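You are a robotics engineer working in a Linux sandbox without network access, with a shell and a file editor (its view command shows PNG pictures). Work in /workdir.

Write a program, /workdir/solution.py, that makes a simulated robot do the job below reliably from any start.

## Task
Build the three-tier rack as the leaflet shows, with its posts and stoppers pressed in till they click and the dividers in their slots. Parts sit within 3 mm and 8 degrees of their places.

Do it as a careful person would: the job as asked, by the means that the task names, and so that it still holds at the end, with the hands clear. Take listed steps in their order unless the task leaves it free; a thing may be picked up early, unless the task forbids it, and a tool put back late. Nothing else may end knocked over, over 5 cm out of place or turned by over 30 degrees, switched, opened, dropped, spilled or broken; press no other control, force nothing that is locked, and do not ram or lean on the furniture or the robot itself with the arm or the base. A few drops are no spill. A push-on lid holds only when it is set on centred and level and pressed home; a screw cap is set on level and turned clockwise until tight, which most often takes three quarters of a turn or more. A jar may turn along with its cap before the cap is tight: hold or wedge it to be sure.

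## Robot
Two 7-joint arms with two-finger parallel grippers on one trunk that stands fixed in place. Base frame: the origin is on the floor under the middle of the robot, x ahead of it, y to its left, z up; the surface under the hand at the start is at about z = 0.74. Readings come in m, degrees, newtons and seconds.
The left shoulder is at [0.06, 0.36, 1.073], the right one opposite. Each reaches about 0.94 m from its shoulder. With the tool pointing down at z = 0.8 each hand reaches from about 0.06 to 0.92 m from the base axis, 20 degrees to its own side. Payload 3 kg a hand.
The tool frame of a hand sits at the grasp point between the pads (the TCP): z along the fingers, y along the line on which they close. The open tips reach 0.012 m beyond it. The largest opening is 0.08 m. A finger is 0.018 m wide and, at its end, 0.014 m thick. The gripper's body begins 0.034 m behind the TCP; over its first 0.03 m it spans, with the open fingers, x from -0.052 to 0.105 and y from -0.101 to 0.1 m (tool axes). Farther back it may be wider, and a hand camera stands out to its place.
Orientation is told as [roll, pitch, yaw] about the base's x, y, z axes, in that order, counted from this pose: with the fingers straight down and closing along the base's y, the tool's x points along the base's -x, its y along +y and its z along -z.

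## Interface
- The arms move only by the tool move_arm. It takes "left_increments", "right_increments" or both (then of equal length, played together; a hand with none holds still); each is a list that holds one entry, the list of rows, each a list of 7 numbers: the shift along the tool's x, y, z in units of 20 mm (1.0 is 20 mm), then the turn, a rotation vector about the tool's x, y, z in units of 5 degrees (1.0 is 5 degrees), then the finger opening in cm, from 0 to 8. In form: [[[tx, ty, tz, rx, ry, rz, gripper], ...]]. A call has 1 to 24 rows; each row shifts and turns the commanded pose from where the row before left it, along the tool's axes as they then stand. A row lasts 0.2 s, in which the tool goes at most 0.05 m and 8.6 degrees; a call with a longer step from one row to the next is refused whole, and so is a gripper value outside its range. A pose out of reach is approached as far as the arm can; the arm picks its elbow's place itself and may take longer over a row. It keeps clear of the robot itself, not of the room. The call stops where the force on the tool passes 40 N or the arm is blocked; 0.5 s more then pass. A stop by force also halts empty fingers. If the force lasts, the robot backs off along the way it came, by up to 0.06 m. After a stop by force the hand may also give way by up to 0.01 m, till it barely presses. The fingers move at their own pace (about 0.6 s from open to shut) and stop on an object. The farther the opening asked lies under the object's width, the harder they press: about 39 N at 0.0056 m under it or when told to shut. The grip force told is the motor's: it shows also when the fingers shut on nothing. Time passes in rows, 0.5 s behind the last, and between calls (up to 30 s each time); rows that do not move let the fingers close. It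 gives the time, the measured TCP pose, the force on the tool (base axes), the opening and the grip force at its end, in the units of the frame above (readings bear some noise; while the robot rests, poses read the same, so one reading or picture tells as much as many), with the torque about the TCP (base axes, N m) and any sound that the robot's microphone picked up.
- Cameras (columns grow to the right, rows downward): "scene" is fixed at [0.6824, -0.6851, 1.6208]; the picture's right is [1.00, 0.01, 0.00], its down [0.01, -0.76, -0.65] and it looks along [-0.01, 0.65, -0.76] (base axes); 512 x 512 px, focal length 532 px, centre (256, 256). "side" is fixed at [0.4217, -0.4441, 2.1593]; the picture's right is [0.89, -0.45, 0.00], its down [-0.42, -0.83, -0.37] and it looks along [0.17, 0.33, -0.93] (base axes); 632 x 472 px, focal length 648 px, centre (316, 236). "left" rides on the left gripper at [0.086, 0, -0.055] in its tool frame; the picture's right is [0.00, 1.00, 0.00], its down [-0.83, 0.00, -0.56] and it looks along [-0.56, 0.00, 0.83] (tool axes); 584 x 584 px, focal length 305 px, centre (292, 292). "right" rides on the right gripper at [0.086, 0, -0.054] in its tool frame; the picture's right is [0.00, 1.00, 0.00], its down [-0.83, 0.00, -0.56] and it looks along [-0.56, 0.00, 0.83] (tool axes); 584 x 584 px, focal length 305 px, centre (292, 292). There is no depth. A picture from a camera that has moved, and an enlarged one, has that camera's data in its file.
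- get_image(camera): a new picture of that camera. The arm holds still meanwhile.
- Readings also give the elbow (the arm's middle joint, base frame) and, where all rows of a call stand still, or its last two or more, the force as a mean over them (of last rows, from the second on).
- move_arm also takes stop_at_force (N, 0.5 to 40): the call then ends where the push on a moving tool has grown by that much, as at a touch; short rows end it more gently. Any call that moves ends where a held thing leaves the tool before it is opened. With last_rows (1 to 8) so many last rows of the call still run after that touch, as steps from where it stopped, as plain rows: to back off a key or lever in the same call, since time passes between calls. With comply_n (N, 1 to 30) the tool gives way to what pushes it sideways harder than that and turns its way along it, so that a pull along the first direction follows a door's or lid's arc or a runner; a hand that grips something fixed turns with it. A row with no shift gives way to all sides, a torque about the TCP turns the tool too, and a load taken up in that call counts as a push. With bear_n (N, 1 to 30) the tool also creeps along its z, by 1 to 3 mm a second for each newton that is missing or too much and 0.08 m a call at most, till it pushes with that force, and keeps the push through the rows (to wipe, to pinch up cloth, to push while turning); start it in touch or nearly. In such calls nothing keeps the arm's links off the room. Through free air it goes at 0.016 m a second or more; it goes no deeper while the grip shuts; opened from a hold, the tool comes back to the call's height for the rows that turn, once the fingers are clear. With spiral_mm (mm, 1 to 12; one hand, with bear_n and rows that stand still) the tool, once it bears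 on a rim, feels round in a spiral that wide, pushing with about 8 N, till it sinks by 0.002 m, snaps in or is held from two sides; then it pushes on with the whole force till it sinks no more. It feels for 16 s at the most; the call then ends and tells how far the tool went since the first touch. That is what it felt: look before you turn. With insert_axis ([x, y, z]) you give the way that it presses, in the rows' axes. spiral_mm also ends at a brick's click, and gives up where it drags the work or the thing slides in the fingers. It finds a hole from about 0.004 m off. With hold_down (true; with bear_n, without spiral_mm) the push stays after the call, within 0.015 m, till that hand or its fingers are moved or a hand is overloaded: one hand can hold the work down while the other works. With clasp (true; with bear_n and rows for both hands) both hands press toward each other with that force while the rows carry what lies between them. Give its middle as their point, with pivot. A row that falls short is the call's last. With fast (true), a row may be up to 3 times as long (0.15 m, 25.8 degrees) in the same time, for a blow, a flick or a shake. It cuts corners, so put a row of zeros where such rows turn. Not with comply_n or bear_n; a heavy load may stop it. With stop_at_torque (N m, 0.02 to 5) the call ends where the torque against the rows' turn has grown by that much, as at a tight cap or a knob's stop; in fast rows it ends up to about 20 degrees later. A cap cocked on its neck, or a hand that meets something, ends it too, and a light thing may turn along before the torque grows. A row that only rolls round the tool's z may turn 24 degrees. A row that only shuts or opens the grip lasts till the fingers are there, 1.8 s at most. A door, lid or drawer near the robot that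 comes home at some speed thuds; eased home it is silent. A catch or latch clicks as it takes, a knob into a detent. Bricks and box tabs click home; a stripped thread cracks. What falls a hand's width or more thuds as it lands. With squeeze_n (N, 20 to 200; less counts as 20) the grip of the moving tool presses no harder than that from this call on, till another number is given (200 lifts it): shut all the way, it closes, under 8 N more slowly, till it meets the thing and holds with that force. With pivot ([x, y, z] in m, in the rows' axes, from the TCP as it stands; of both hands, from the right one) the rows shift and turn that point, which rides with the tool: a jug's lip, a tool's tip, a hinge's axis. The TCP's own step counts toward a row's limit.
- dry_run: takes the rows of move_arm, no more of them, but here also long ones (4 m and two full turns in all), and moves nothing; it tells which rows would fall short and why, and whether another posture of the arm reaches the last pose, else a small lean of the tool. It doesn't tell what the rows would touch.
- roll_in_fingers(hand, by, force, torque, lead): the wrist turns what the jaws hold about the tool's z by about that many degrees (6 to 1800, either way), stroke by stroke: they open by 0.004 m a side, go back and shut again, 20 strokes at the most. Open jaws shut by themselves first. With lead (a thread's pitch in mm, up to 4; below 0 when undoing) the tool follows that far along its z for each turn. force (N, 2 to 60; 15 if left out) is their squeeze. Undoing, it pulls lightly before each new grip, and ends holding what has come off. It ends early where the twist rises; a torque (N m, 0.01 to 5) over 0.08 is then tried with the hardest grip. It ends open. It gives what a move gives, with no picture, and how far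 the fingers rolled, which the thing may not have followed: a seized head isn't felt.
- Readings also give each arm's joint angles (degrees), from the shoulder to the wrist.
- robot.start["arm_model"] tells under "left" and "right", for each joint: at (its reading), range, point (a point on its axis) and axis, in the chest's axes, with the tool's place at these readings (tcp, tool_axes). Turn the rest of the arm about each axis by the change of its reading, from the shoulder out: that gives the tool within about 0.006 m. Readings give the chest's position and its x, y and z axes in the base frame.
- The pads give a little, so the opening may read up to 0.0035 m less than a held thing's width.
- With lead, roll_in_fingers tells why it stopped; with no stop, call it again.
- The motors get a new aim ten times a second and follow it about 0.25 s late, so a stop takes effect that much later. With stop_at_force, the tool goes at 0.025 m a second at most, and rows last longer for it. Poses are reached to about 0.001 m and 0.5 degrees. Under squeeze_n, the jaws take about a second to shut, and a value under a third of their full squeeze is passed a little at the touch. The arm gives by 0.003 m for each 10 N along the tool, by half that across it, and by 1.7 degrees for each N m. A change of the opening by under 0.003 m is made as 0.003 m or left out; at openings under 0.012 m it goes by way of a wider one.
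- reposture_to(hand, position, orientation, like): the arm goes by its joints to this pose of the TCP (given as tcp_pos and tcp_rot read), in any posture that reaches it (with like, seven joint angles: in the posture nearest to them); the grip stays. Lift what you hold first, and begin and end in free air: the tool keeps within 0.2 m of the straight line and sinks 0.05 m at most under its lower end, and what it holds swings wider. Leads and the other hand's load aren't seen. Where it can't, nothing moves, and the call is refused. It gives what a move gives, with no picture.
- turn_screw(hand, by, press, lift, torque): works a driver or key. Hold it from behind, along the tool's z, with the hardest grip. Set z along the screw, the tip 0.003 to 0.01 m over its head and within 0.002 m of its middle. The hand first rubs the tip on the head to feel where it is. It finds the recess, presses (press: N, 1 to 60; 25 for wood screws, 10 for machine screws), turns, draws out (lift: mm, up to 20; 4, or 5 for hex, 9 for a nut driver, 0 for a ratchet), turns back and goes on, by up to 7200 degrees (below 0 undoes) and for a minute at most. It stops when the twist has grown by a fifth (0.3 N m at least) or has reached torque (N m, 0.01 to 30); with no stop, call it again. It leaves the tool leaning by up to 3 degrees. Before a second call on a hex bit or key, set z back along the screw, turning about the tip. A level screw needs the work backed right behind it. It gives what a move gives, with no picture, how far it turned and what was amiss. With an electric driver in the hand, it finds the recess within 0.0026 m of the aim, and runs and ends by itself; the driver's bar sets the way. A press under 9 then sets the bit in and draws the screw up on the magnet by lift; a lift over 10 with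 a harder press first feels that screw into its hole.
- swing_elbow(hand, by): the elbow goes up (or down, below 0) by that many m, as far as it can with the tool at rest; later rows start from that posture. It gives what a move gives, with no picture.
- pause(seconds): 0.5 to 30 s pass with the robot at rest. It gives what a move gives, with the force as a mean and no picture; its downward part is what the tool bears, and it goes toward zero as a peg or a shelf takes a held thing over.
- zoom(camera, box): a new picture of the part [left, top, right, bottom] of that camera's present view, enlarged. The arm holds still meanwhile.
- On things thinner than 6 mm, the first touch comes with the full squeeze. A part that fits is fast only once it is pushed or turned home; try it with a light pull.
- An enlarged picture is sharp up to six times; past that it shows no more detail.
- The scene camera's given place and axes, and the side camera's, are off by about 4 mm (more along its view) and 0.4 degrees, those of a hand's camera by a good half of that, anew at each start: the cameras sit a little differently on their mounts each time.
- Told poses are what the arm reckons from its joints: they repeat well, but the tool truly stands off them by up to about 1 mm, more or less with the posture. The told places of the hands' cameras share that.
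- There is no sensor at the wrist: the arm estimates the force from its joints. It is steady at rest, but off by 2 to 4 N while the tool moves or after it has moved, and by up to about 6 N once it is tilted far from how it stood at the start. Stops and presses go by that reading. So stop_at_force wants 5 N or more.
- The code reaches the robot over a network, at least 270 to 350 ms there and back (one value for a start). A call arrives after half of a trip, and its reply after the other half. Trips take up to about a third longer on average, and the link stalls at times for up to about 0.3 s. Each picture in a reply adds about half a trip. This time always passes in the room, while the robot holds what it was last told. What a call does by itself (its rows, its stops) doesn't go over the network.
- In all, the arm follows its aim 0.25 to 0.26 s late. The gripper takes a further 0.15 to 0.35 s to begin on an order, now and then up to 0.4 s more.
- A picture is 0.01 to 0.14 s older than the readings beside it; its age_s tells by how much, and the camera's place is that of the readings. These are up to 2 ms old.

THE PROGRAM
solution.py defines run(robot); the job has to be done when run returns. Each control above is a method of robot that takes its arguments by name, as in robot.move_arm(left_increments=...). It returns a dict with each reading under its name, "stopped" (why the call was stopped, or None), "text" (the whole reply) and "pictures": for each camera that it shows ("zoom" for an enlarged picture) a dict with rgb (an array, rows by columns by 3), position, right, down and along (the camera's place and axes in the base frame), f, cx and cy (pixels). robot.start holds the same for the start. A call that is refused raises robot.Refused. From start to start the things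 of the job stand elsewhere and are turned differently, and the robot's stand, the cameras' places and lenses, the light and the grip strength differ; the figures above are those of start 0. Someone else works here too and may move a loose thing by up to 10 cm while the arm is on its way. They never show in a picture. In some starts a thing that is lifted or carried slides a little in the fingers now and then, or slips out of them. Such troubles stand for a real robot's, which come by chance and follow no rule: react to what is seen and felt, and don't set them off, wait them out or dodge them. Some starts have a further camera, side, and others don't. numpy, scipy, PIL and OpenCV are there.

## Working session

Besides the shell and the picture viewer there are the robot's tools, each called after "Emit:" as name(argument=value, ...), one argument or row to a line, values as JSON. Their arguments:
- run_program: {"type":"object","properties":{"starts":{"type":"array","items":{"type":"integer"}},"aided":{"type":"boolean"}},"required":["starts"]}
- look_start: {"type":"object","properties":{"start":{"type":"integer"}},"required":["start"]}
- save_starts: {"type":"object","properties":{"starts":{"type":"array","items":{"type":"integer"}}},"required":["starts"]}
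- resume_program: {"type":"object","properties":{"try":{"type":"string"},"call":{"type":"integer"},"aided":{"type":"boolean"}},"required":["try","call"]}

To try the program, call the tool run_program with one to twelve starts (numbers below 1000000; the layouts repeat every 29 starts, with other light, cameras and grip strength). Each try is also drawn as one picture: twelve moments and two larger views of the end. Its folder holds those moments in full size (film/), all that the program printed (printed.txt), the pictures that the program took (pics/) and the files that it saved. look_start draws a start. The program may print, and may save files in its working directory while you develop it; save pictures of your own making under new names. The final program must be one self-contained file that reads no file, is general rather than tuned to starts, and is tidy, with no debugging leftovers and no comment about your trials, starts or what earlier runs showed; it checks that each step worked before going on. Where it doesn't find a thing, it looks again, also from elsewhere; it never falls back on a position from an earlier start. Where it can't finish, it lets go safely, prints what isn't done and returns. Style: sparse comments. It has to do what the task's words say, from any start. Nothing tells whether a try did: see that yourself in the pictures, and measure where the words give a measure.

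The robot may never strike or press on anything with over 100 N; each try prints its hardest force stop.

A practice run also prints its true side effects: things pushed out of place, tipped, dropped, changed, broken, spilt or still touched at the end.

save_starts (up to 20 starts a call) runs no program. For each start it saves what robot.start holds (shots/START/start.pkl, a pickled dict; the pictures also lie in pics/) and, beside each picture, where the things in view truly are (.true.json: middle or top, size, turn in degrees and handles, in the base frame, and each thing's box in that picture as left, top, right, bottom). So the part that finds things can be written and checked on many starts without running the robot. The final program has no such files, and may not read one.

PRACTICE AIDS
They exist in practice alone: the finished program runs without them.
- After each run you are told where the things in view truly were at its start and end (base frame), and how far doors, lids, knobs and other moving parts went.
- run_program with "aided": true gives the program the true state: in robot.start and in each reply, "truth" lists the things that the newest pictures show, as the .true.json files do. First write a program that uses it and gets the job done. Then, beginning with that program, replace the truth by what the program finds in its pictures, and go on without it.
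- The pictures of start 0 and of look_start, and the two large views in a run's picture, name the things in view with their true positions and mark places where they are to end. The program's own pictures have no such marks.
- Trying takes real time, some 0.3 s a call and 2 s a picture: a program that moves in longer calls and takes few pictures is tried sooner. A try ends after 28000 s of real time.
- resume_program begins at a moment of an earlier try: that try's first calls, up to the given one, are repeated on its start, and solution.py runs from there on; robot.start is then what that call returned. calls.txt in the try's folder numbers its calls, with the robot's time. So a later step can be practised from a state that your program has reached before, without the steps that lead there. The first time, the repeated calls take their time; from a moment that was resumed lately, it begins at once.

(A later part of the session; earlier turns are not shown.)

```bash
cd /workdir && cat src/10_geometry* src/15_dev* src/20_vision*
```

```text
"""Builds the three-tier rack: finds the parts with the hand cameras, plans each grasp and checks each step."""
import itertools
from dataclasses import dataclass

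import cv2
import numpy as np
from scipy import ndimage
from scipy.spatial import ConvexHull
from scipy.spatial.transform import Rotation

MM = 0.001
DEG = np.pi / 180
UP = np.array([0.0, 0.0, 1.0])
DOWN = np.diag([-1.0, 1.0, -1.0])

TABLE = 0.740
BOARD = 0.749
HOLDER = 0.7645
TRAY_HEIGHT = 0.040
TIER = 0.105
PEG = 0.014
SOCKETS = [(x, y) for x in (-0.099, 0.099) for y in (-0.069, 0.069)]
SLOTS = (-0.031, 0.031)
TRAYS = ('lavender', 'pink', 'teal')


def pose(place=(0, 0, 0), turn=None):
    result = np.eye(4)
    result[:3, 3] = place
    if turn is not None:
        result[:3, :3] = turn
    return result


def spin(vector):
    return Rotation.from_rotvec(vector).as_matrix()


def flat(x, y, z, yaw=0.0):
    return pose((x, y, z), spin(UP * yaw * DEG))


def inverse(frame):
    return pose(-frame[:3, :3].T @ frame[:3, 3], frame[:3, :3].T)


def apply(frame, points):
    return np.asarray(points, float) @ frame[:3, :3].T + frame[:3, 3]


def unit(vector):
    return vector / np.maximum(np.linalg.norm(vector, axis=-1, keepdims=True), 1e-12)


def wrap(angle, period=360):
    return (angle + period / 2) % period - period / 2


def heading(vector):
    return np.arctan2(vector[..., 1], vector[..., 0]) / DEG


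def lean(frame):
    return np.arccos(np.clip(frame[2, 2], -1, 1)) / DEG


def swing(start, end):
    """The shortest turn from one direction to another."""
    axis = np.cross(start, end)
    return spin(unit(axis) * np.arctan2(np.linalg.norm(axis), start @ end))


class Solid:
    """A convex piece."""

    def __init__(self, points):
        self.points = np.array(points, float)
        self.planes = np.unique(ConvexHull(self.points).equations.round(7), axis=0)
        self.middle = self.points.mean(0)
        self.radius = np.linalg.norm(self.points - self.middle, axis=1).max()

    def entry(self, origin, rays):
        """How far each ray goes before it enters the piece, infinite where it misses."""
        result = np.full(len(rays), np.inf)
        offset = self.middle - origin
        near = np.flatnonzero(offset @ offset - (rays @ offset) ** 2 < self.radius ** 2)
        if len(near):
            rate = rays[near] @ self.planes[:, :3].T
            gap = self.planes[:, :3] @ origin + self.planes[:, 3]
            reach = -gap / np.where(np.abs(rate) < 1e-9, 1e-9, rate)
            enter = np.where(rate < 0, reach, -np.inf).max(1)
            leave = np.where(rate >= 0, reach, np.inf).min(1)
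            result[near] = np.where((enter < leave) & (enter > 0), enter, np.inf)
        return result

    def cloud(self, spacing):
        low, high = self.points.min(0), self.points.max(0)
        axes = [np.linspace(a, b, int(np.ceil((b - a) / spacing)) + 1) for a, b in zip(low, high)]
        grid = np.stack(np.meshgrid(*axes), -1).reshape(-1, 3)
        depth = (grid @ self.planes[:, :3].T + self.planes[:, 3]).max(1)
        return np.vstack([self.points[::1 + len(self.points) // 40], grid[(depth < 1e-5) & (depth > -0.6 * spacing)]])


def block(xs, ys, zs):
    return Solid(np.array(list(itertools.product(xs, ys, zs))) * MM)


def turned(profile, x=0.0, y=0.0):
    """A lathed piece from (height, radius) pairs in mm."""
    angles = np.arange(32) * np.pi / 16
    return Solid([(x + r * MM * np.cos(a), y + r * MM * np.sin(a), z * MM) for z, r in profile for a in angles])


def wall(along, across, side):
    corners = [(end * (along - inset), side * (across - inset - thick), z) for end in (-1, 1) for thick in (0, 3)
               for inset, z in ((0.9, 1.5), (0, 40.2))]
    return Solid(np.array(corners)[:, [0, 1, 2] if along > across else [1, 0, 2]] * MM)


SHAPES = {
    'tray': [block((-89, 89), (-59, 59), (1, 4))]
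            + [wall(*size, side) for size in ((93, 63), (63, 93)) for side in (-1, 1)]
            + [turned([(0, 10.5), (40, 10.5)], x, y) for x, y in SOCKETS],
    'divider': [Solid([np.array([a * (59.5 - cut), b * (1.9 - cut), 20 + c * (19 + cut)]) * MM
                       for a, b, c in itertools.product((-1, 1), repeat=3) for cut in (0, 1)])],
    'post': [turned([(0, 5), (1.5, 6), (14, 6)]), turned([(14, 9), (79, 9)]), turned([(79, 5), (88, 5), (91, 3)])],
    'stopper': [turned([(0, 5), (1.5, 6), (14, 6)]), turned([(14, 9), (17, 11), (28, 11), (33, 7)])],
}


class Thing:
    """A part of the kit. Its frame lies at its underside, or at the tip of its lower peg."""

    def __init__(self, kind, colour, frame):
        self.kind, self.colour, self.pose = kind, colour, frame
        self.solids = SHAPES[kind]
        self.tray = None
        self.failed = []

    @property
    def middle(self):
        return apply(self.pose, UP * {'post': 0.0455, 'stopper': 0.0225}.get(self.kind, 0.02))

    def __str__(self):
        return f'{self.colour} {self.kind}'


PALM = [block((-20, 20), (-101, 101), (-110, -34)), block((-52, -20), (-17, 17), (-85, -46))]
WRIST = [block((75, 110), (-13, 13), (-84, -50)), block((20, 100), (-13, 13), (-105, -70)),
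         turned([(-270, 48), (-110, 48)]), turned([(-160, 30), (-116, 30)], -0.043, 0.043)]


def fingers(opening):
    return [Solid([(x * MM, side * (opening / 2 + y * MM), z * MM) for x in (-9, 9)
                   for y, z in ((0, 12), (12, 12), (14.5, 9), (14.5, -7), (26, -22), (26, -34), (0, -34))])
            for side in (-1, 1)]
import time as _time  #D
_LOG = {'file': None, 'pic': 0}  #D
np.set_printoptions(precision=4, suppress=True, linewidth=200)  #D
def note(*words):  #D
    if _LOG['file'] is None: _LOG['file'] = open('log.txt', 'w')  #D
    print(*words, file=_LOG['file'], flush=True)  #D
def mm(v): return np.round(np.asarray(v) * 1000, 1).tolist()  #D
def st(s): return '(' + ' '.join(f'{v:.4f}' for v in s[:3]) + ' ' + ' '.join(f'{v:.1f}' for v in s[3:]) + ')'  #D
def note_reply(arm, reply, target, options):  #D
    heard = [l for l in reply['text'].split('\n') if not l.startswith(('left', 'right', 't:', 'chest', 'stopped'))]  #D
    m = stance_of(arm.tool, target[3])  #D
    note(f"      t{reply['t']:.0f} {arm.side[0]}", st(m), 'err', mm(m[:3] - target[:3]), np.round(m[3:] - target[3:], 1).tolist(), 'F', arm.force.tolist(), 'w', arm.width, 'q', np.rint(arm.joints).astype(int).tolist(), options or '', (reply['stopped'] or '')[:110], ' '.join(heard)[:200])  #D
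def note_picture(name, shots, things, scene, faint=False):  #D
    from PIL import Image  #D
    ims = []  #D
    for sh in shots:  #D
        im = np.clip(sh.rgb, 0, 255).astype(np.uint8).copy()  #D
        for t in things:  #D
            px = sh.outline(t, scene, faint and t.colour == 'white')[1]; off = sh.edges(t, scene, 2 * MM, faint)[2]  #D
            for q, o in zip(px, off): cv2.circle(im, tuple(int(round((v - .5) * 8)) for v in q), 7, (0, 255, 0) if np.isfinite(o) else (255, 0, 0), -1, cv2.LINE_AA, 3)  #D
        ims.append(cv2.resize(im, (584, 584)))  #D
    _LOG['pic'] += 1  #D
    Image.fromarray(np.hstack(ims)).save(f"v{_LOG['pic']:03d}_{name}.jpg", quality=88)  #D
    note(f"   picture v{_LOG['pic']:03d}_{name}")  #D
def twist(T): return mm(T[:3, 3]) + np.round(Rotation.from_matrix(T[:3, :3]).as_rotvec(degrees=True), 1).tolist()  #D
def note_bench(b):  #D
    note('bench', {k: len(b.loose(k)) for k in ('tray', 'post', 'divider', 'stopper')}, 'kit', b.kit.pose[:2, 3], 'leaflet', b.leaflet and b.leaflet.pose[:2, 3], 'doubts', len(b.doubts))  #D
    for t in b.loose('tray') + b.loose('stopper'): note('   ', t, t.middle, 'lean', round(lean(t.pose)), 'head', round(heading(t.pose[:3, 0] if t.kind == 'tray' else -t.pose[:3, 2]), 1))  #D
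def note_state(name, job, shots, **more):  #D
    import pickle  #D
    b = job.bench; idx = lambda t: b.things.index(t) if t in b.things else None  #D
    d = dict(things=[(t.kind, t.colour, t.pose, idx(t.tray)) for t in b.things], kit=b.kit and b.kit.pose, leaflet=b.leaflet and b.leaflet.pose, bare=np.packbits(b.bare), site=job.site,  #D
             arms={a.side: dict(tool=a.tool, stance=a.stance, held=idx(a.held), hold=a.hold, trim=a.eye.trim, woods=a.eye.woods, opening=a.opening, width=a.width) for a in job.arms},  #D
             shots=[dict(side='left' if s.eye is job.left.eye else 'right', told=s.told, f=s.f, centre=s.centre, wood=s.wood, hands=[(h[0], [x.points for x in h[1]]) for h in s.hands]) for s in shots], **more)  #D
    pickle.dump(d, open(f"s{_LOG['pic'] + 1:03d}_{name}.pkl", 'wb'))  #D


def ramp(value, zero, one):
    return np.clip((value - zero) / (one - zero), 0, 1)


def sample(image, pixels):
    """Bilinear values at picture coordinates, shaped (rows, columns, 2)."""
    at = (pixels - 0.5).astype(np.float32)
    return cv2.remap(image, at[..., 0], at[..., 1], cv2.INTER_LINEAR, borderMode=cv2.BORDER_REPLICATE)


def nudge(frame, twist):
    """The motion by a small shift and turn given in the axes of a frame."""
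    origin, axes = frame[:3, 3], frame[:3, :3]
    turn = spin(axes @ twist[3:])
    return pose(origin + axes @ twist[:3] - turn @ origin, turn)


def spread(shift, turn):
    return np.concatenate([np.broadcast_to(shift, 3) * MM, np.broadcast_to(turn, 3) * DEG])


def camera_pose(picture):
    axes = np.column_stack([picture['right'], picture['down'], picture['along']])
    return pose(picture['position'], Rotation.from_matrix(axes).as_matrix())


class Eye:
    """A hand camera's mounting error and colour cast."""

    def __init__(self):
        self.trim = np.eye(4)
        self.woods = []


class Shot:
    def __init__(self, picture, eye, hands, wood=None):
        self.eye, self.hands = eye, hands
        self.told = camera_pose(picture)
        self.drift = np.eye(4)
        self.f = picture['f']
        self.centre = np.array([picture['cx'], picture['cy']], float)
        self.rgb = cv2.GaussianBlur(np.asarray(picture['rgb'], np.float32), (0, 0), 0.7)
        self.size = np.array(self.rgb.shape[1::-1])
        self.wood = self.find_wood() if wood is None else wood
        self.maps = {}

    @property
    def pose(self):
        return self.told @ self.eye.trim @ self.drift

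    def project(self, points):
        local = apply(inverse(self.pose), points)
        depth = local[..., 2]
        return self.centre + self.f * local[..., :2] / np.maximum(depth, 1e-3)[..., None], depth

    def rays(self, pixels):
        local = np.concatenate([(pixels - self.centre) / self.f, np.ones_like(pixels[..., :1])], -1)
        return unit(local) @ self.pose[:3, :3].T

    def within(self, pixels, margin=3):
        return ((pixels > margin) & (pixels < self.size - margin)).all(-1)

    def chroma(self, rgb):
        red, green, blue = np.moveaxis(np.log(rgb + 4), -1, 0)
        return red - green, blue - green, rgb[..., 1]

    def find_wood(self):
        """The table's colour, which serves as the white balance."""
        u, v, light = self.chroma(self.rgb[::4, ::4])
        wood = (u > 0.03) & (u < 0.38) & (v < -0.15) & (v > -0.6) & (light > 35) & (light < 215)
        if wood.mean() > 0.04:
            self.eye.woods.append([np.median(channel[wood]) for channel in (u, v, light)])
        if not self.eye.woods:
            return np.array([0.19, -0.32, 100.0])
        return (np.median(self.eye.woods, axis=0) + self.eye.woods[-1]) / 2

    def likeness(self, colour):
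        """How much each pixel looks like this colour, from 0 to 1."""
        if colour not in self.maps:
            u, v, light = self.chroma(self.rgb)
            u, v, light = u - self.wood[0] + 0.18, v - self.wood[1] - 0.28, light / self.wood[2]
            if colour == 'white':
                warm = (u - v) / 0.46
                value = (ramp(warm, 0.80, 0.35) * ramp(warm, -0.65, -0.35)
                         * ramp(np.abs(u + 0.63 * v), 0.26, 0.13) * ramp(light, 0.38, 0.62))
            elif colour == 'wood':
                value = ramp(u - v, 0.05, 0.2) * ramp(light, 0.3, 0.5)
            elif colour == 'lavender':
                value = ramp(v, 0.06, 0.22) * ramp(v, 0.85, 0.65) * ramp(u, 0.26, 0.12) * ramp(u, -0.45, -0.25)
                value = value * ramp(light, 0.15, 0.3)
            elif colour == 'pink':
                value = ramp(u + 0.63 * v, 0.12, 0.32) * ramp(u, 0.12, 0.26) * ramp(v, -0.2, -0.08)
                value = value * ramp(light, 0.1, 0.2)
            elif colour == 'teal':
                value = ramp(u, -0.2, -0.5) * ramp(v, 0.55, 0.35) * ramp(v, -0.45, -0.25)
            else:
                value = ramp(v + 1.2 * u, -0.24, -0.48) * ramp(u, -0.12, 0.02)
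            self.maps[colour] = value.astype(np.float32)
        return self.maps[colour]

    def cast(self, rays, frame, solids):
        back = inverse(frame)
        origin, local = apply(back, self.pose[:3, 3]), rays @ back[:3, :3].T
        return np.min([solid.entry(origin, local) for solid in solids], axis=0)

    def cover(self, bodies, grow=0):
        """The pixels that these posed solids take up."""
        mask = np.zeros(self.size[::-1], np.uint8)
        for frame, solids in bodies:
            for solid in solids:
                local = apply(inverse(self.pose) @ frame, solid.points)
                front, behind = local[local[:, 2] > 0.004], local[local[:, 2] <= 0.004]
                if len(front):
                    cuts = [a + (b - a) * (a[2] - 0.004) / (a[2] - b[2]) for a in front[:8] for b in behind[:8]]
                    local = np.vstack([front, *cuts])
                    pixels = np.clip(self.centre + self.f * local[:, :2] / local[:, 2:], -20000, 20000)
                    cv2.fillConvexPoly(mask, cv2.convexHull(pixels.astype(np.int32)), 1)
        if grow:
            mask = cv2.dilate(mask, np.ones((2 * grow + 1, 2 * grow + 1), np.uint8))
        return mask

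    def outline(self, thing, scene, faint=False):
        """Points on the thing's silhouette that should show, with their pixels and outward normals."""
        points, normals = [], []
        for solid in thing.solids:
            corners = apply(thing.pose, solid.points)
            pixels, depth = self.project(corners)
            if depth.min() < 0.02 or (pixels.max(0) < 0).any() or (pixels.min(0) > self.size).any():
                continue
            a = cv2.convexHull(pixels.astype(np.float32), returnPoints=False).ravel()
            b = np.roll(a, -1)
            run = pixels[b] - pixels[a]
            length = np.linalg.norm(run, axis=1)
            ends = np.cumsum(length)
            stops = np.arange(1.0, ends[-1], max(3.0, 1.5 * MM * self.f / depth.mean()))
            side = np.searchsorted(ends, stops)
            part = (1 - (ends[side] - stops) / length[side])[:, None]
            normal = unit(run[side])[:, ::-1] * (1, -1)
            outward = np.sign(((pixels[a[side]] - pixels[a].mean(0)) * normal).sum(1))
            points.append(corners[a[side]] * (1 - part) + corners[b[side]] * part)
            normals.append(normal * outward[:, None])
        if not points:
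            return np.zeros((0, 3)), np.zeros((0, 2)), np.zeros((0, 2))
        points, normals = np.vstack(points), np.vstack(normals)
        pixels, depth = self.project(points)
        keep = self.within(pixels, 6)
        points, normals, pixels, depth = points[keep], normals[keep], pixels[keep], depth[keep]
        outside = self.rays(pixels + normals * np.maximum(2, MM * self.f / depth)[:, None])
        direct = self.rays(pixels)
        distance = np.linalg.norm(points - self.pose[:3, 3], axis=1)
        clear = np.ones(len(points), bool)
        for other in scene:
            hit = self.cast(outside, other.pose, other.solids)
            blends = other is thing or (other.colour == thing.colour and not faint)
            clear &= np.isinf(hit) if blends else hit > distance + 4 * MM * (other.colour == thing.colour)
            if other is not thing:
                clear &= self.cast(direct, other.pose, other.solids) > distance - MM
        for frame, solids in self.hands:
            clear &= np.isinf(self.cast(outside, frame, solids)) & (self.cast(direct, frame, solids) > distance)
        return points[clear], pixels[clear], normals[clear]

    def edges(self, thing, scene, span, faint=False):
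        """How far the seen edge lies outside the expected one in m, and how that changes as each point moves."""
        faint = faint and thing.colour == 'white'
        points, pixels, normals = self.outline(thing, scene, faint)
        if not len(points):
            return points, points, np.zeros(0), np.zeros(0)
        local = apply(inverse(self.pose), points)
        grain = local[:, 2] / self.f
        step = np.maximum(span / grain, 2.5) / 10
        ticks = np.arange(-16, 17)
        line = pixels[:, None] + normals[:, None] * (step[:, None] * ticks)[..., None]
        total = np.cumsum(sample(self.likeness(thing.colour), line), axis=1)
        at = np.arange(6, 27)
        inside = (total[:, at - 1] - total[:, at - 5]) / 4
        drop = inside - (total[:, at + 6] - total[:, at]) / 6
        if faint:
            u, v, light = self.chroma(sample(self.rgb, line))
            tone = np.cumsum(np.dstack([3 * u, 3 * v, np.log(light + 4)]), axis=1)
            jump = np.linalg.norm(tone[:, at - 1] - tone[:, at - 4] - tone[:, at + 3] + tone[:, at], axis=2) / 3
            drop = np.maximum(drop, 0.7 * ramp(inside, 0.2, 0.6) * jump / (jump + 0.2))
        best = np.argmax(drop * (1 - 0.002 * ticks[at] ** 2), axis=1)
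        found = (drop[np.arange(len(best)), best] > 0.3) & (best > 0) & (best < 20)
        offset = ticks[at][best] * step

        fine = np.maximum(0.5, step / 2)[:, None] * np.arange(-6, 7)
        line = pixels[:, None] + normals[:, None] * (offset[:, None] + fine)[..., None]
        change = np.diff(sample(self.rgb, line) ** 1.5, axis=1)
        way = unit(change[:, 2:-2].sum(1))
        slope = (change * way[:, None]).sum(2)
        slope = np.maximum(slope - 0.4 * slope[:, 2:-2].max(1, keepdims=True), 0) + 1e-6
        offset = offset + (slope * (fine[:, 1:] + fine[:, :-1]) / 2).sum(1) / slope.sum(1)

        across = np.column_stack([normals, -(normals * local[:, :2]).sum(1) / local[:, 2]]) @ self.pose[:3, :3].T
        return points, across, np.where(found, offset * grain, np.nan), grain


class Loose:
    """Things that a fit may move as one, about a frame and within a prior spread."""

    def __init__(self, things, frame, sigma):
        self.things, self.frame, self.sigma = things, frame, sigma


def fit(shots, scene, groups, spans=(6, 3, 1.5), drifts=None, trim=None, faint=False):
    """Lays the outlines of the groups on the pictures. Gives each thing's count of points and the share that fit."""
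    drifts = drifts or {}
    eyes = list({id(shot.eye): shot.eye for shot in shots}.values()) if trim is not None else []
    owners = [*groups, *drifts, *eyes]
    column = {id(owner): 6 * k for k, owner in enumerate(owners)}
    sigma = np.concatenate([group.sigma for group in groups] + list(drifts.values()) + [trim] * len(eyes))
    sigma = np.maximum(sigma, 1e-7)
    total = np.zeros(len(sigma))

    def lever(points, across, frame):
        return np.hstack([across @ frame[:3, :3], np.cross(points - frame[:3, 3], across) @ frame[:3, :3]])

    for span in spans:
        blocks, tally = [], {thing: [0, 0] for group in groups for thing in group.things}
        for shot, group in itertools.product(shots, groups):
            for thing in group.things:
                points, across, offset, grain = shot.edges(thing, scene, span * MM, faint)
                tally[thing][0] += len(offset)
                found = np.isfinite(offset)
                if found.sum() < 4:
                    continue
                points, across = points[found], across[found]
                rows = np.zeros((len(points), len(sigma)))
                rows[:, column[id(group)]:][:, :6] = lever(points, across, group.frame)
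                for owner in (shot, shot.eye):
                    if id(owner) in column:
                        rows[:, column[id(owner)]:][:, :6] = -lever(points, across, shot.pose)
                noise = np.hypot(0.12 * MM, 0.35 * grain[found])
                blocks.append((thing, rows * sigma, offset[found], noise, min(1.0, 25 / len(points))))
        if not blocks:
            break
        rows, offset, noise = (np.concatenate([entry[k] for entry in blocks]) for k in (1, 2, 3))
        share = np.concatenate([np.full(len(entry[2]), entry[4]) for entry in blocks])
        move = np.zeros(len(sigma))
        for width in (0.6, 0.3, 0.15, 0.08):
            scale = np.maximum(width * span * MM, 2 * noise)
            weight = share / noise ** 2 / (1 + ((offset - rows @ move) / scale) ** 2) ** 2
            move = np.linalg.solve(rows.T @ (rows * weight[:, None]) + np.eye(len(sigma)),
                                   rows.T @ (offset * weight) - total)
        total += move
        for thing, rows, offset, noise, _ in blocks:
            tally[thing][1] += int((np.abs(offset - rows @ move) < 0.3 * MM + 2 * noise).sum())
        for owner, twist in zip(owners, (move * sigma).reshape(-1, 6)):
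            if isinstance(owner, Loose):
                motion = nudge(owner.frame, twist)
                owner.frame = pose(apply(motion, owner.frame[:3, 3]), owner.frame[:3, :3])
                for thing in owner.things:
                    thing.pose = motion @ thing.pose
            elif isinstance(owner, Shot):
                owner.drift = owner.drift @ nudge(np.eye(4), twist)
            else:
                owner.trim = owner.trim @ nudge(np.eye(4), twist)
    return {thing: (seen, good / max(seen, 1)) for thing, (seen, good) in tally.items()}
```

```bash
cd /workdir && cat src/30_bench* src/40_arm*
```

```text
CELL = 0.002
CORNER = np.array([0.34, -0.76])
CELLS = (400, 740)
FLOOR = CORNER + CELL * np.moveaxis(np.indices(CELLS), 0, -1)
FIXTURES = [block((-34, 285), (-390, 390), (-9, 0)), block((-21, 21), (-105, 105), (0, 15.5)),
            block((-21, 76), (178, 375), (0, 15.5)), block((-32, 106), (-366, -170), (0, 15.5))]
POST_HOLES = [(x, y) for x in (0.0, 0.055) for y in (0.199, 0.251, 0.303, 0.355)]
DIVIDER_HOLES = [(0.037, y) for y in (-0.190, -0.242, -0.294, -0.346)]
STOPPER_HOLES = [(0.0, y) for y in (-0.084, -0.028, 0.028, 0.084)]
COUNTS = {'tray': 3, 'post': 8, 'divider': 4, 'stopper': 4}
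RADIUS = {'post': 0.009, 'stopper': 0.011}
LEAFLET = Solid([(up * 0.5 + back, across, up * 0.866) for up in (0, 0.297) for across in (-0.21, 0.21)
                 for back in (0, 0.004)])


def cell_of(points):
    index = np.rint((points[..., :2] - CORNER) / CELL).astype(int)
    return np.clip(index[..., 0], 0, CELLS[0] - 1), np.clip(index[..., 1], 0, CELLS[1] - 1)


def disc(radius):
    size = 2 * int(round(radius / CELL)) + 1
    return cv2.getStructuringElement(cv2.MORPH_ELLIPSE, (size, size))


def chart(shots, colour, heights, hidden=()):
    """A map from above of where the colour shows at all of these heights."""
    total, count = np.zeros(CELLS), np.full(CELLS, 1e-3)
    for shot in shots:
        blind = shot.cover(shot.hands + [(thing.pose, thing.solids) for thing in hidden], 3)
        value, weight = 1.0, 1.0
        for height in heights:
            pixels, depth = shot.project(np.dstack([FLOOR, np.full(CELLS, height)]))
            pixels = np.clip(pixels, -10, 3000)
            value = np.minimum(value, sample(shot.likeness(colour), pixels))
            weight = weight * (shot.within(pixels) & (depth > 0.04) & (sample(blind, pixels) == 0))
        above = max(shot.pose[2, 3] - heights[0], 0.01)
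        weight = weight * above / (above ** 2 + ((FLOOR - shot.pose[:2, 3]) ** 2).sum(-1))
        total += weight * value
        count += weight
    return (total / count).astype(np.float32)


def peaks(image, length, width, margin, turns, count, least):
    """The places (x, y, yaw) where a rectangle of this size stands out on a chart."""
    reach = int((np.hypot(length, width) / 2 + 2 * margin) / CELL) + 1
    x, y = (np.indices((2 * reach + 1,) * 2) - reach) * CELL
    best, angle, shapes = np.full(CELLS, -1.0), np.zeros(CELLS, int), []
    for k in range(turns):
        cos, sin = np.cos(np.pi * k / turns), np.sin(np.pi * k / turns)
        gap = np.maximum(np.abs(x * cos + y * sin) - length / 2, np.abs(y * cos - x * sin) - width / 2)
        inside, ring = gap <= 1e-6, (gap > 0.4 * margin) & (gap <= 1.4 * margin)
        score = cv2.filter2D(image, -1, (inside / inside.sum() - ring / ring.sum()).astype(np.float32))
        angle[score > best], best = k, np.maximum(best, score)
        shapes.append(gap <= min(width / 2 + 0.006, 0.012) + 0.004)
    best = np.pad(best, reach, constant_values=-1)
    found = []
    while len(found) < count and best.max() > least:
        i, j = np.array(np.unravel_index(best.argmax(), best.shape)) - reach
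        found.append((*FLOOR[i, j], 180 * angle[i, j] / turns))
        best[i:i + 2 * reach + 1, j:j + 2 * reach + 1][shapes[angle[i, j]]] = -1
    return found


def lying(kind, middle, bearing):
    """A post or stopper on its side, with its lower peg pointing to the bearing."""
    thing = Thing(kind, 'white', pose(turn=spin(UP * bearing * DEG) @ spin([0, -90 * DEG, 0])))
    thing.pose[:3, 3] = middle - thing.middle
    return thing


def resting(thing, shift=8.0, rise=0.3, tilt=0.05):
    """How a thing that stands or lies somewhere may differ from its supposed pose."""
    if thing.kind not in RADIUS:
        return Loose([thing], pose(thing.middle), spread((shift, shift, rise), (tilt, tilt, shift)))
    if lean(thing.pose) < 30:
        return Loose([thing], pose(thing.pose[:3, 3]), spread((shift, shift, rise), (tilt, tilt, 0)))
    frame = flat(*thing.middle, heading(thing.pose[:3, 2]))
    return Loose([thing], frame, spread((shift, shift, rise), (0, 10 * tilt, 4 * shift)))


class Bench:
    """What is known of the things on the table."""

    def __init__(self):
        self.things = []
        self.kit = self.leaflet = None
        self.bare = np.zeros(CELLS, bool)
        self.doubts = []

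    @property
    def scene(self):
        return self.things + [thing for thing in (self.kit, self.leaflet) if thing]

    def loose(self, kind):
        return [thing for thing in self.things if thing.kind == kind and thing.tray is None]

    def tray(self, colour):
        return next((thing for thing in self.things if thing.kind == 'tray' and thing.colour == colour), None)

    def load(self, tray):
        return [thing for thing in self.things if thing.tray is tray]

    def heights(self, things):
        top = np.full(CELLS, TABLE, np.float32)
        if self.leaflet:
            back, across = np.moveaxis((FLOOR - self.leaflet.pose[:2, 3]) @ self.leaflet.pose[:2, :2], -1, 0)
            top += np.clip(1.75 * back, 0, 0.265) * (np.abs(across) < 0.215)
        for thing in things + ([self.kit] if self.kit else []):
            for solid in thing.solids:
                corners = apply(thing.pose, solid.points)
                outline = cv2.convexHull(np.rint((corners[:, 1::-1] - CORNER[::-1]) / CELL * 8).astype(np.int32))
                patch = cv2.fillConvexPoly(np.zeros(CELLS, np.uint8), outline, 1, shift=3)
                np.maximum(top, corners[:, 2].max(), out=top, where=patch > 0)
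        return top

    def ground(self, x, y):
        if self.kit is None:
            return BOARD
        local = apply(inverse(self.kit.pose), (x, y, BOARD))[:2]
        return max([TABLE] + [BOARD + solid.points[:, 2].max() for solid in FIXTURES
                              if (np.abs(local - solid.middle[:2]) < np.ptp(solid.points, axis=0)[:2] / 2).all()])

    def best_of(self, shots, guesses, instead=None, **freedom):
        """Fits each guess and gives the best with its score."""
        results, scene = [], [thing for thing in self.scene if thing is not instead]
        for thing in guesses:
            near = sorted((shot for shot in shots if len(shot.outline(thing, scene + [thing])[0]) > 8),
                          key=lambda shot: np.linalg.norm(shot.pose[:3, 3] - thing.middle))[:5]
            seen, share = fit(near, scene + [thing], [resting(thing, **freedom)], (9, 5, 3, 2))[thing]
            results.append((thing, share * seen / (seen + 8)))
        return max(results, key=lambda result: result[1])

    def admit(self, shots, guesses, least, **freedom):
        thing, score = self.best_of(shots, guesses, **freedom)
        if score > least and not self.taken(*thing.middle[:2], thing.kind):
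            self.things.append(thing)

    def confirm(self, shots, thing):
        """Corrects the pose of a loose thing. Tells whether it is still there."""
        guesses, freedom = [Thing(thing.kind, thing.colour, thing.pose)], {}
        if thing.kind in RADIUS and lean(thing.pose) > 30:
            bearings = heading(-thing.pose[:3, 2]) + np.arange(0, 360, 60 if thing.kind == 'stopper' else 180)
            guesses, freedom = guesses + self.guesses(thing.kind, *thing.middle[:2], bearings), dict(rise=1, tilt=0.2)
        found, score = self.best_of(shots, guesses, thing, **freedom)
        note(f'   confirm {thing} {score:.2f} moved', mm(found.middle - thing.middle), 'lean', round(lean(found.pose)), 'turn', round(wrap(heading(found.pose[:3, 1]) - heading(thing.pose[:3, 1])), 1))  #D
        if score > 0.45:
            thing.pose = found.pose
        return score > 0.45

    def missing(self, kind):
        return COUNTS[kind] - sum(thing.kind == kind for thing in self.things)

    def find_trays(self, shots, least=0.5):
        for colour in TRAYS:
            if self.tray(colour) is None:
                image = chart(shots, colour, (BOARD + 0.005, BOARD + 0.036))
                for x, y, yaw in peaks(cv2.morphologyEx(image, cv2.MORPH_CLOSE, disc(0.006)),
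                                       0.186, 0.126, 0.012, 45, 1, 0.25):
                    self.admit(shots, [Thing('tray', colour, flat(x, y, BOARD, yaw))], least)

    def find_standing(self, shots):
        if self.missing('divider'):
            image = chart(shots, 'yellow', (HOLDER + 0.005, BOARD + 0.037))
            for x, y, yaw in peaks(image, 0.115, 0.003, 0.008, 60, 6, 0.25):
                if self.missing('divider') and not self.taken(x, y, 'divider'):
                    self.admit(shots, [Thing('divider', 'yellow', flat(x, y, BOARD, yaw))], 0.4)
        if self.missing('post'):
            image = chart(shots, 'white', (0.79, 0.805, 0.82, 0.835))
            for x, y, _ in peaks(image, 0.01, 0.01, 0.01, 1, 14, 0.25):
                if self.missing('post') and not self.taken(x, y, 'post'):
                    self.admit(shots, [Thing('post', 'white', flat(x, y, HOLDER - PEG))], 0.45)

    def taken(self, x, y, kind):
        return any(np.linalg.norm(thing.middle[:2] - (x, y)) < 0.014 for thing in self.loose(kind))

    def find_kit(self):
        """Places the board, the holders and the strip by the posts and dividers that stand in them."""
        seen = [np.array([thing.middle[:2] for thing in self.loose(kind)]) for kind in ('post', 'divider')]
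        if not all(len(points) for points in seen):
            return
        holes, points = np.array(POST_HOLES + DIVIDER_HOLES), np.vstack(seen)
        best = None
        for a, b in itertools.product(POST_HOLES, DIVIDER_HOLES):
            yaw = heading(seen[0][0] - seen[1][0]) - heading(np.subtract(a, b))
            turn = spin(UP * yaw * DEG)[:2, :2]
            shift = seen[0][0] - turn @ a
            gaps = np.linalg.norm((holes @ turn.T + shift)[:, None] - points, axis=2).min(0)
            misfit = np.minimum(gaps, 0.02).sum()
            if best is None or misfit < best[0]:
                best = misfit, flat(*shift, BOARD, yaw)
        self.kit = Thing('tray', 'wood', best[1])
        self.kit.solids = FIXTURES

    def find_leaflet(self, shots):
        image = cv2.morphologyEx(chart(shots, 'white', (TABLE,), self.things), cv2.MORPH_CLOSE, disc(0.03))
        image[np.abs(FLOOR[..., 1] - self.kit.pose[1, 3]) > 0.38] = 0
        image[FLOOR[..., 0] < self.kit.pose[0, 3] + 0.25] = 0
        for x, y, yaw in sorted(peaks(image, 0.42, 0.04, 0.015, 60, 3, 0.1)):
            leaflet = Thing('tray', 'white', flat(x, y, TABLE, wrap(yaw - 90, 180)) @ pose((-0.022, 0, 0)))
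            leaflet.solids = [LEAFLET]
            if fit(shots, self.scene + [leaflet], [resting(leaflet, 10)], (25, 12, 6, 3))[leaflet][1] > 0.2:
                self.leaflet = leaflet
                return

    def find_table(self, shots):
        seen = (chart(shots, 'wood', (TABLE,), self.things) > 0.5).astype(np.uint8)
        self.bare = cv2.morphologyEx(seen, cv2.MORPH_CLOSE, disc(0.02)) > 0

    def guesses(self, kind, x, y, bearings):
        levels = {self.ground(x + a, y + b) for a, b in itertools.product((-0.008, 0.008), repeat=2)}
        return [lying(kind, (x, y, level + RADIUS[kind]), bearing) for level in levels for bearing in bearings]

    def find_stoppers(self, shots):
        self.doubts = []
        if not self.missing('stopper'):
            return
        holes = apply(self.kit.pose, np.pad(STOPPER_HOLES, ((0, 0), (0, 1))))[:, :2]
        hidden = [thing for thing in self.scene if thing is not self.kit]
        image = np.max([chart(shots, 'white', (z,), hidden) for z in (0.752, 0.761, 0.773)], axis=0)
        local = (FLOOR - self.kit.pose[:2, 3]) @ self.kit.pose[:2, :2]
        near = (np.abs(local[..., 0] - 0.16) < 0.27) & (np.abs(local[..., 1]) < 0.45)
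        spots = [(x, y) for x, y, _ in peaks(image, 0.016, 0.016, 0.012, 1, 30, 0.2) if near[cell_of(np.array([x, y]))]]
        for x, y in spots[:self.missing('stopper') + 3] * 2:
            if self.missing('stopper') and not self.taken(x, y, 'stopper'):
                upright = [Thing('stopper', 'white', flat(*hole, HOLDER - PEG))
                           for hole in holes if np.linalg.norm(hole - (x, y)) < 0.02]
                self.admit(shots, self.guesses('stopper', x, y, range(0, 360, 60)) + upright, 0.5, rise=3, tilt=1)
        self.doubts = [spot for spot in spots if not self.taken(*spot, 'stopper')]


BALLS = MM * np.array([(0, -35, -5, 32), (0, 35, -5, 32), (0, -70, -70, 48), (0, 0, -70, 55), (0, 70, -70, 48),
                       (85, 0, -72, 38), (0, 0, -140, 80), (0, 0, -210, 70)])


class Trouble(Exception):
    """A step went wrong and may be tried again."""


def frames(stances):
    """A stance is x, y, z, yaw, roll and pitch, which tips the hand about its closing axis."""
    stances = np.atleast_2d(stances)
    result = np.tile(np.eye(4), (len(stances), 1, 1))
    result[:, :3, :3] = Rotation.from_euler('ZXY', stances[:, 3:], degrees=True).as_matrix() @ DOWN
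    result[:, :3, 3] = stances[:, :3]
    return result


def stance_of(tool, yaw):
    angles = Rotation.from_matrix(tool[..., :3, :3] @ DOWN).as_euler('ZXY', degrees=True)
    angles[..., 0] = yaw + wrap(angles[..., 0] - yaw)
    return np.concatenate([tool[..., :3, 3], angles], -1)


def raised(stance, height):
    return stance + np.array([0, 0, height, 0, 0, 0])


def paced(path, step, turn=7.5):
    """Even steps along a path of stances."""
    path = np.asarray(path)
    moves = np.diff(path, axis=0)
    spans = np.maximum(np.linalg.norm(moves[:, :3], axis=1) / step, np.abs(moves[:, 3:]).sum(1) / turn)
    clock = np.concatenate([[0], np.cumsum(spans + 1e-9)])
    ticks = np.linspace(0, clock[-1], int(np.ceil(clock[-1])) + 1)
    return np.column_stack([np.interp(ticks, clock, values) for values in path.T])


def rows_along(path, opening):
    tools = frames(path)
    steps = np.linalg.inv(tools[:-1]) @ tools[1:]
    turns = Rotation.from_matrix(steps[:, :3, :3]).as_rotvec(degrees=True)
    return np.column_stack([steps[:, :3, 3] / 0.02, turns / 5, np.full(len(steps), opening * 100)]).tolist()


def square(vectors, to):
    return unit(vectors - (vectors * to).sum(-1, keepdims=True) * to)


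class Arm:
    def __init__(self, robot, side):
        start = robot.start
        self.robot, self.side, self.sign = robot, side, 1 if side == 'left' else -1
        chest = pose(start['chest position'], np.transpose(start['chest axes']))
        self.shoulder = apply(chest, start['arm_model'][side]['point'][0])
        self.other = self.held = self.hold = None
        self.read(start)
        self.stance = stance_of(self.tool, self.sign * self.joints[6] + heading(self.tool[:3, 3] - self.shoulder))
        self.opening = 0.08
        self.parked = np.array([0.40, 0.52 * self.sign, 1.10, -20 * self.sign, 0, 0])
        self.clicked = False
        self.eye = Eye()
        self.lens = start['pictures'][side]
        self.mount = inverse(self.tool) @ camera_pose(self.lens)

    def read(self, reply):
        turn = Rotation.from_euler('xyz', reply[f'{self.side}_tcp_rot'], degrees=True).as_matrix() @ DOWN
        self.tool = pose(reply[f'{self.side}_tcp_pos'], turn)
        self.joints = np.array(reply[f'{self.side}_joint angles'])
        self.force = np.array(reply[f'{self.side}_force'])
        self.width = reply[f'{self.side}_grip_width']
        if self.held:
            self.held.pose = self.tool @ self.hold

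    def follow(self, path, **options):
        """Plays a path that begins at the present stance. Gives the reason if it was stopped."""
        rows = rows_along(path, self.opening)
        for first in range(0, len(rows), 24):
            reply = self.robot.move_arm(**{f'{self.side}_increments': [rows[first:first + 24]]}, **options)
            self.read(reply)
            self.other.read(reply)
            self.clicked |= any(word in reply['text'] for word in ('snap', 'click'))
            aim = path[min(first + 24, len(rows))]
            # The joints move in small steps, so only a part of a small error is taken up.
            share = 1 if reply['stopped'] or self.miss(aim) > 2.5 * MM else 0.35
            self.stance = aim + share * (stance_of(self.tool, aim[3]) - aim)
            note_reply(self, reply, aim, options)  #D
            if reply['stopped']:
                return reply['stopped']
        return None

    def line(self, goal, step=0.02, **options):
        return self.follow(paced([self.stance, goal], step), **options)

    def go(self, path):
        stopped = self.follow(path)
        if stopped:
            raise Trouble(f'the {self.side} arm was stopped: {stopped}')

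    def miss(self, goal):
        error = stance_of(self.tool, goal[3]) - goal
        return np.linalg.norm(error[:3]) + 0.06 * DEG * np.linalg.norm(error[3:])

    def settle(self, goal):
        for _ in range(3):
            self.go(paced([self.stance, goal], 0.012))
            if self.miss(goal) < 1.7 * MM:
                return
        if self.miss(goal) > 4 * MM:
            raise Trouble(f'the {self.side} arm falls short')

    def lower(self, depth, force, step):
        return self.line(raised(self.stance, -depth), step, stop_at_force=force)

    def ease(self):
        """Takes the push off what the hand has set down."""
        for _ in range(3):
            if self.force[2] > 6:
                self.line(raised(self.stance, (self.force[2] - 3) * 0.35 * MM))

    def grip(self, opening):
        self.opening = opening
        self.follow(np.array([self.stance, self.stance]))

    def take(self, thing):
        self.held, self.hold = thing, inverse(self.tool) @ thing.pose

    def release(self, opening):
        self.held = None
        self.grip(opening)

    def reaches(self, path):
        try:
            reply = self.robot.dry_run(**{f'{self.side}_increments': [rows_along(path, self.opening)]})
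        except self.robot.Refused:
            return False
        note('   dry', self.side, reply['text'][:260]) if 'every row' not in reply['text'] else None  #D
        return 'every row is in reach' in reply['text']

    def shot(self, about=None, size=None):
        """A picture from the hand camera, enlarged to show this size about a point if one is given."""
        if about is None:
            picture = self.robot.get_image(camera=self.side)['pictures'][self.side]
        else:
            x, y, depth = apply(inverse(self.tool @ self.mount), about)
            f, centre = self.lens['f'], np.array([self.lens['cx'], self.lens['cy']])
            half = int(np.clip(size / 2 * f / max(depth, 0.05), 50, centre.min() - 1))
            middle = np.clip(centre + f * np.array([x, y]) / max(depth, 0.05), half, 2 * centre - half).astype(int)
            box = [*(middle - half).tolist(), *(middle + half).tolist()]
            picture = self.robot.zoom(camera=self.side, box=box)['pictures']['zoom']
        return Shot(picture, self.eye, [(self.tool, fingers(self.width) + PALM),
                                        (self.other.tool, fingers(self.other.width) + PALM + WRIST)])

    def posture(self, stances):
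        """Rough arm postures with the elbow up: stretch, wrist bend and twist, and the wrist's and elbow's places."""
        stances = np.atleast_2d(stances)
        tools = frames(stances)
        pointing = tools[:, :3, 2]
        flange = tools[:, :3, 3] - 0.207 * pointing
        outward = square(flange - self.shoulder, pointing)
        stretch = np.linalg.norm(flange - 0.088 * outward - self.shoulder, axis=1)
        offset = outward
        for _ in range(3):
            wrist = flange - 0.088 * offset
            span = np.linalg.norm(wrist - self.shoulder, axis=1, keepdims=True)
            line = (wrist - self.shoulder) / span
            up = square(UP, line)
            along = np.minimum((span ** 2 + 0.3266 ** 2 - 0.3928 ** 2) / (2 * span), 0.3266)
            elbow = self.shoulder + along * line + np.sqrt(np.maximum(0.3266 ** 2 - along ** 2, 0)) * up
            forearm = unit(wrist - elbow)
            forearm = 0.978 * forearm - 0.21 * square(up, forearm)
            offset = unit(square(forearm, pointing) + 0.3 * outward)
        bend = np.arccos(np.clip((forearm * pointing).sum(1), -1, 1)) / DEG * np.sign((forearm * outward).sum(1))
        twist = np.arctan2(-(offset * tools[:, :3, 1]).sum(1), -(offset * tools[:, :3, 0]).sum(1)) / DEG
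        wound = stances[:, 3] - heading(stances[:, :3] - self.shoulder)
        return stretch, bend, self.sign * (wound + wrap(twist - wound)), wrist, elbow

    def unwound(self, stances):
        """The same poses with the yaw counted within the wrist's range."""
        middle = heading(stances[..., :3] - self.shoulder) - 45 * self.sign
        return np.concatenate([stances[..., :3], (middle + wrap(stances[..., 3] - middle))[..., None],
                               stances[..., 4:]], -1)

    def strain(self, stances, rise=0.0):
        """How awkward each stance is, infinite where it is out of reach."""
        stances = np.atleast_2d(stances)
        stretch, bend, twist, _, _ = self.posture(stances)
        stretch = np.maximum(stretch, self.posture(raised(stances, rise))[0] - 0.004)
        cost = ((np.maximum(stretch - 0.64, 0) / 0.06) ** 2 + 0.5 * (stances[:, 5] / 45) ** 2
                + 1.5 * (np.maximum(25 - bend, 0) / 25) ** 2 + 0.5 * ((twist + 30) / 160) ** 2)
        possible = (stretch < 0.706) & (bend > -20) & (np.abs(twist + 45) < 155) & (np.abs(stances[:, 5]) < 100)
        return np.where(possible, cost, np.inf)

    def aimed(self, point, yaw, pitch, distance, gaze=34):
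        """The stance that shows a point at this angle from the fingers' direction."""
        stance = np.array([0, 0, 0, yaw, 0, pitch], float)
        stance[:3] = point - apply(frames(stance)[0], self.mount[:3, 3] + distance * spin([0, -gaze * DEG, 0]) @ UP)
        return stance

    def bulk(self, stances):
        """Balls that cover the arm and what it holds."""
        balls = BALLS
        if self.held:
            cloud = apply(self.hold, CLOUDS[self.held.kind])
            balls = np.vstack([balls, np.pad(cloud[::len(cloud) // 30], ((0, 0), (0, 1)), constant_values=0.02)])
        hand = np.vstack([apply(tool, balls[:, :3]) for tool in frames(stances)])
        forearm = self.forearm(stances).reshape(-1, 3)
        radii = np.tile(balls[:, 3], len(hand) // len(balls))
        return np.vstack([hand, forearm]), np.concatenate([radii, np.full(len(forearm), 0.075)])

    def gap(self, stances):
        """How far these stances keep from the other arm."""
        (mine, my_radii), (its, its_radii) = self.bulk(stances), self.other.bulk(self.other.stance)
        return (np.linalg.norm(mine[:, None] - its, axis=2) - my_radii[:, None] - its_radii).min()

    def forearm(self, stances):
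        _, _, _, wrist, elbow = self.posture(stances)
        return wrist[:, None] + np.linspace(0, 1, 6)[:, None] * (elbow - wrist)[:, None]
```

```bash
cd /workdir && cat src/50_planning*
```

```text
BODY = np.vstack([solid.cloud(0.01) for solid in PALM + WRIST[:2]] + [solid.cloud(0.014) for solid in WRIST[2:]])
FINGERS = [solid.cloud(0.003) for solid in fingers(0.0)]
CLOUDS = {kind: np.vstack([solid.cloud(0.012 if kind == 'tray' else 0.006) for solid in solids])
          for kind, solids in SHAPES.items()}
PITCHES = (0, -12, 12, -24, 24, -35, 35, -45, 45)
LIFT = 0.02
LIKENESS = np.array([20, 20, 20, 0.05, 0, 0.05])


def finger_cloud(opening):
    return np.vstack([cloud + (0, side * opening / 2, 0) for cloud, side in zip(FINGERS, (-1, 1))])


def hand_cloud(opening, held=None, hold=None):
    return np.vstack([BODY, finger_cloud(opening)[::5]] + ([apply(hold, CLOUDS[held.kind])] if held else []))


class Room:
    """The heights of everything on the table, grown by several margins. The hand comes and goes from above."""

    def __init__(self, bench, things):
        self.top = bench.heights(things)
        unknown = np.abs(FLOOR[..., 1] - bench.kit.pose[1, 3]) > 0.43 if bench.kit else True
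        self.tight = cv2.dilate(self.top, disc(0.002))
        self.snug = cv2.dilate(self.top, disc(0.006))
        self.wide = cv2.dilate(np.maximum(self.top, np.float32(TABLE + 0.1) * unknown), disc(0.018))
        self.broad = cv2.dilate(self.top, np.ones((61, 61), np.uint8))
        self.known = {}

    @staticmethod
    def sunk(level, points):
        return (level[cell_of(points)] - points[..., 2]).max(-1)

    def crowding(self, arm, stance, opening):
        """How cramped the hand is at a stance, infinite where it would touch."""
        key = (arm.side, opening, *np.rint(stance * (2000, 2000, 2000, 1, 1, 1)))
            tool = frames(stance)[0]
            tips, body = apply(tool, finger_cloud(opening)), apply(tool, BODY)
            if (self.sunk(self.tight, tips) > -0.8 * MM or self.sunk(self.snug, body) > -3 * MM
                    or self.sunk(self.broad, arm.forearm(stance)[0]) > -0.07):
                self.known[key] = np.inf
            else:
                self.known[key] = (0.4 * ramp(self.sunk(self.snug, tips), 0, 0.006)
                                   + 0.8 * ramp(self.sunk(self.wide, body), -0.012, 0.02))

    def in_sight(self, camera, point):
        line = point + unit(camera - point) * np.arange(0.03, np.linalg.norm(camera - point), 0.005)[:, None]
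        return self.sunk(self.tight, line) < 0

    def route(self, arm, start, goal, cloud, level=False):
        """The corners of a path that goes up, across within reach, and down."""
        path = paced([start, goal], 0.01, 3)
        if len(path) <= 3:
            return [path]
        along = np.linspace(0, 1, len(path))
        if not level:
            path[:, 5] *= 1 - ramp(abs(goal[3] - start[3]), 40, 120) * np.minimum(1.3 * np.sin(np.pi * along), 1)
        low, free = min(start[2], goal[2]), ramp(np.minimum(along, 1 - along) * len(path), 0, 4)
        gaps = np.abs(along[:, None] - along) * len(path)
        for _ in range(3):
            excess = np.maximum(arm.posture(path)[0] - 0.695, 0)
            excess = np.max(excess - 0.004 * gaps, axis=1) * free
            path[:, :2] -= 1.1 * excess[:, None] * unit(path[:, :2] - arm.shoulder[:2])
            tools = frames(path)
            points = cloud @ tools[:, :3, :3].transpose(0, 2, 1) + tools[:, None, :3, 3]
            need = path[:, 2] + np.maximum(self.sunk(self.wide, points) + LIFT,
                                           self.sunk(self.broad, arm.forearm(path)) + 0.08)
            need = np.maximum(np.max(need - 0.012 * np.maximum(gaps - 2, 0), axis=1), low)
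            path[:, 2] = np.minimum(np.maximum.accumulate(need), np.maximum.accumulate(need[::-1])[::-1])
        return [np.array([start, path[0]]), path, np.array([path[-1], goal])]


def sweep(legs, step):
    """Rows' stances along the legs of a route, which keep its corners."""
    pieces = [paced(leg, step)[1:] for leg in legs if np.abs(leg[-1] - leg[0]).max() > 1e-5]
    return np.vstack([legs[0][:1], *pieces, legs[-1][-1:]])


def fan(points, yaws, opening, rest=0.0):
    """Grips at these points and yaws at every pitch, with the fingertips above the level of rest."""
    for ((x, y, z), cost), yaw, pitch in itertools.product(points, yaws, PITCHES):
        z = max(z, rest + 0.012 * np.cos(pitch * DEG) + 0.009 * abs(np.sin(pitch * DEG)) + 1.6 * MM)
        yield np.array([x, y, z, yaw, 0, pitch]), opening, cost


def grips(thing):
    """Ways to take hold of a thing that leave it as it lies: the stance, the opening and a cost."""
    def at(*points):
        return [(apply(thing.pose, np.array(point) * MM), cost) for *point, cost in points]

    bearing = heading(thing.pose[:3, 0])
    if thing.kind == 'tray':
        yield from fan(at((0, -61.5, 30, 0), (0, 61.5, 30, 0)), (bearing, bearing + 180), 0.022)
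        yield from fan(at((-91.5, 0, 30, 0.4), (91.5, 0, 30, 0.4)), (bearing + 90, bearing - 90), 0.022)
    elif thing.kind == 'divider':
        yield from fan(at(*((x, 0, 32, abs(x) / 40) for x in range(-30, 31, 15))), (bearing, bearing + 180), 0.02)
    else:
        upright, bearing = lean(thing.pose) < 30, heading(thing.pose[:3, 2])
        heights = {('post', True): ((69, 0), (74, 0.3)), ('post', False): ((60, 0), (45, 0.3)),
                   ('stopper', True): ((28, 0), (31, 0.5)),
                   ('stopper', False): ((24, 0), (27, 0.15), (29, 0.4), (31, 0.8))}[thing.kind, upright]
        yield from fan(at(*((0, 0, *height) for height in heights)),
                       range(0, 360, 15) if upright else (bearing, bearing + 180), 2 * RADIUS[thing.kind] + 0.014,
                       thing.middle[2] - RADIUS[thing.kind])


def seizes(stopper):
    """Grips from every side on a stopper that is only to be laid elsewhere. It may turn between the pads."""
    if lean(stopper.pose) < 30:
        yield from grips(stopper)
        return
    for turn in range(0, 360, 15):
        frame = flat(*stopper.middle, heading(stopper.pose[:3, 2]) + turn)
        across = apply(inverse(frame) @ stopper.pose, CLOUDS['stopper'])[:, 1]
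        awkward = 1.5 * abs(np.sin(2 * turn * DEG)) + 0.5 * abs(np.sin(turn * DEG))
        points = [(apply(frame, (x, (across.min() + across.max()) / 2, 0)), awkward + 120 * abs(x))
                  for x in (-0.005, 0, 0.005)]
        for high in (0, 0.003, 0.005):
            yield from fan([(point, cost + 200 * high) for point, cost in points], [heading(frame[:3, 0])],
                           np.ptp(across) + 0.011, stopper.middle[2] - RADIUS['stopper'] + high)


def alike(kind, goal):
    """Goals, free of cost, that look the same as this one."""
    turns = range(0, 360, 15) if kind in RADIUS else (0, 180)
    return [(goal @ flat(0, 0, 0, turn), 0.0) for turn in turns]


def setting(arm, hold, opening, goals, room, yaw, limit=np.inf):
    """The cost, stance and goal of the best way to set down what is held like this."""
    targets, costs = (np.array(values) for values in zip(*goals))
    stances = arm.unwound(stance_of(targets @ inverse(hold), 0.0))
    costs = costs + arm.strain(stances, 0.06) + np.abs(stances[:, 3] - yaw) / 300
    best = limit, None, None
    for k in np.argsort(costs):
        if costs[k] >= best[0]:
            break
        cost = costs[k] + room.crowding(arm, stances[k], opening)
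        if cost < best[0]:
            best = cost, stances[k], targets[k]
    return best


@dataclass
class Plan:
    cost: float
    arm: Arm
    thing: Thing
    pick: np.ndarray
    opening: float
    goals: list


def planned(arm, thing, goals, before, after, near=None, limit=np.inf):
    """The best way for an arm to take a thing in one room, and to set it at one of the goals in another."""
    picks, openings, costs = (np.array(values) for values in zip(*(grips(thing) if goals else seizes(thing))))
    picks = arm.unwound(picks)
    costs = costs + arm.strain(picks, 0.1 if thing.kind == 'post' else 0.05)
    if near is not None:
        costs = costs + np.minimum(np.abs(picks - near) @ LIKENESS, 1.5)
    for failed in thing.failed:
        costs = costs + 3 * ramp(np.abs(picks - failed) @ LIKENESS, 2, 0)
    if thing.kind == 'post':
        costs = costs + 3 * (0.5 - arm.sign * thing.middle[1])
    best = None
    for k in np.argsort(costs):
        if costs[k] >= limit:
            break
        cost = costs[k] + before.crowding(arm, picks[k], openings[k])
        if goals and cost < limit:
            hold = inverse(frames(picks[k])[0]) @ thing.pose
            rest, place, _ = setting(arm, hold, openings[k], goals, after, picks[k, 3], limit - cost)
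            cost = np.inf if place is None else cost + rest
        if cost < limit:
            best, limit = Plan(cost, arm, thing, picks[k], openings[k], goals), cost
    return best
```

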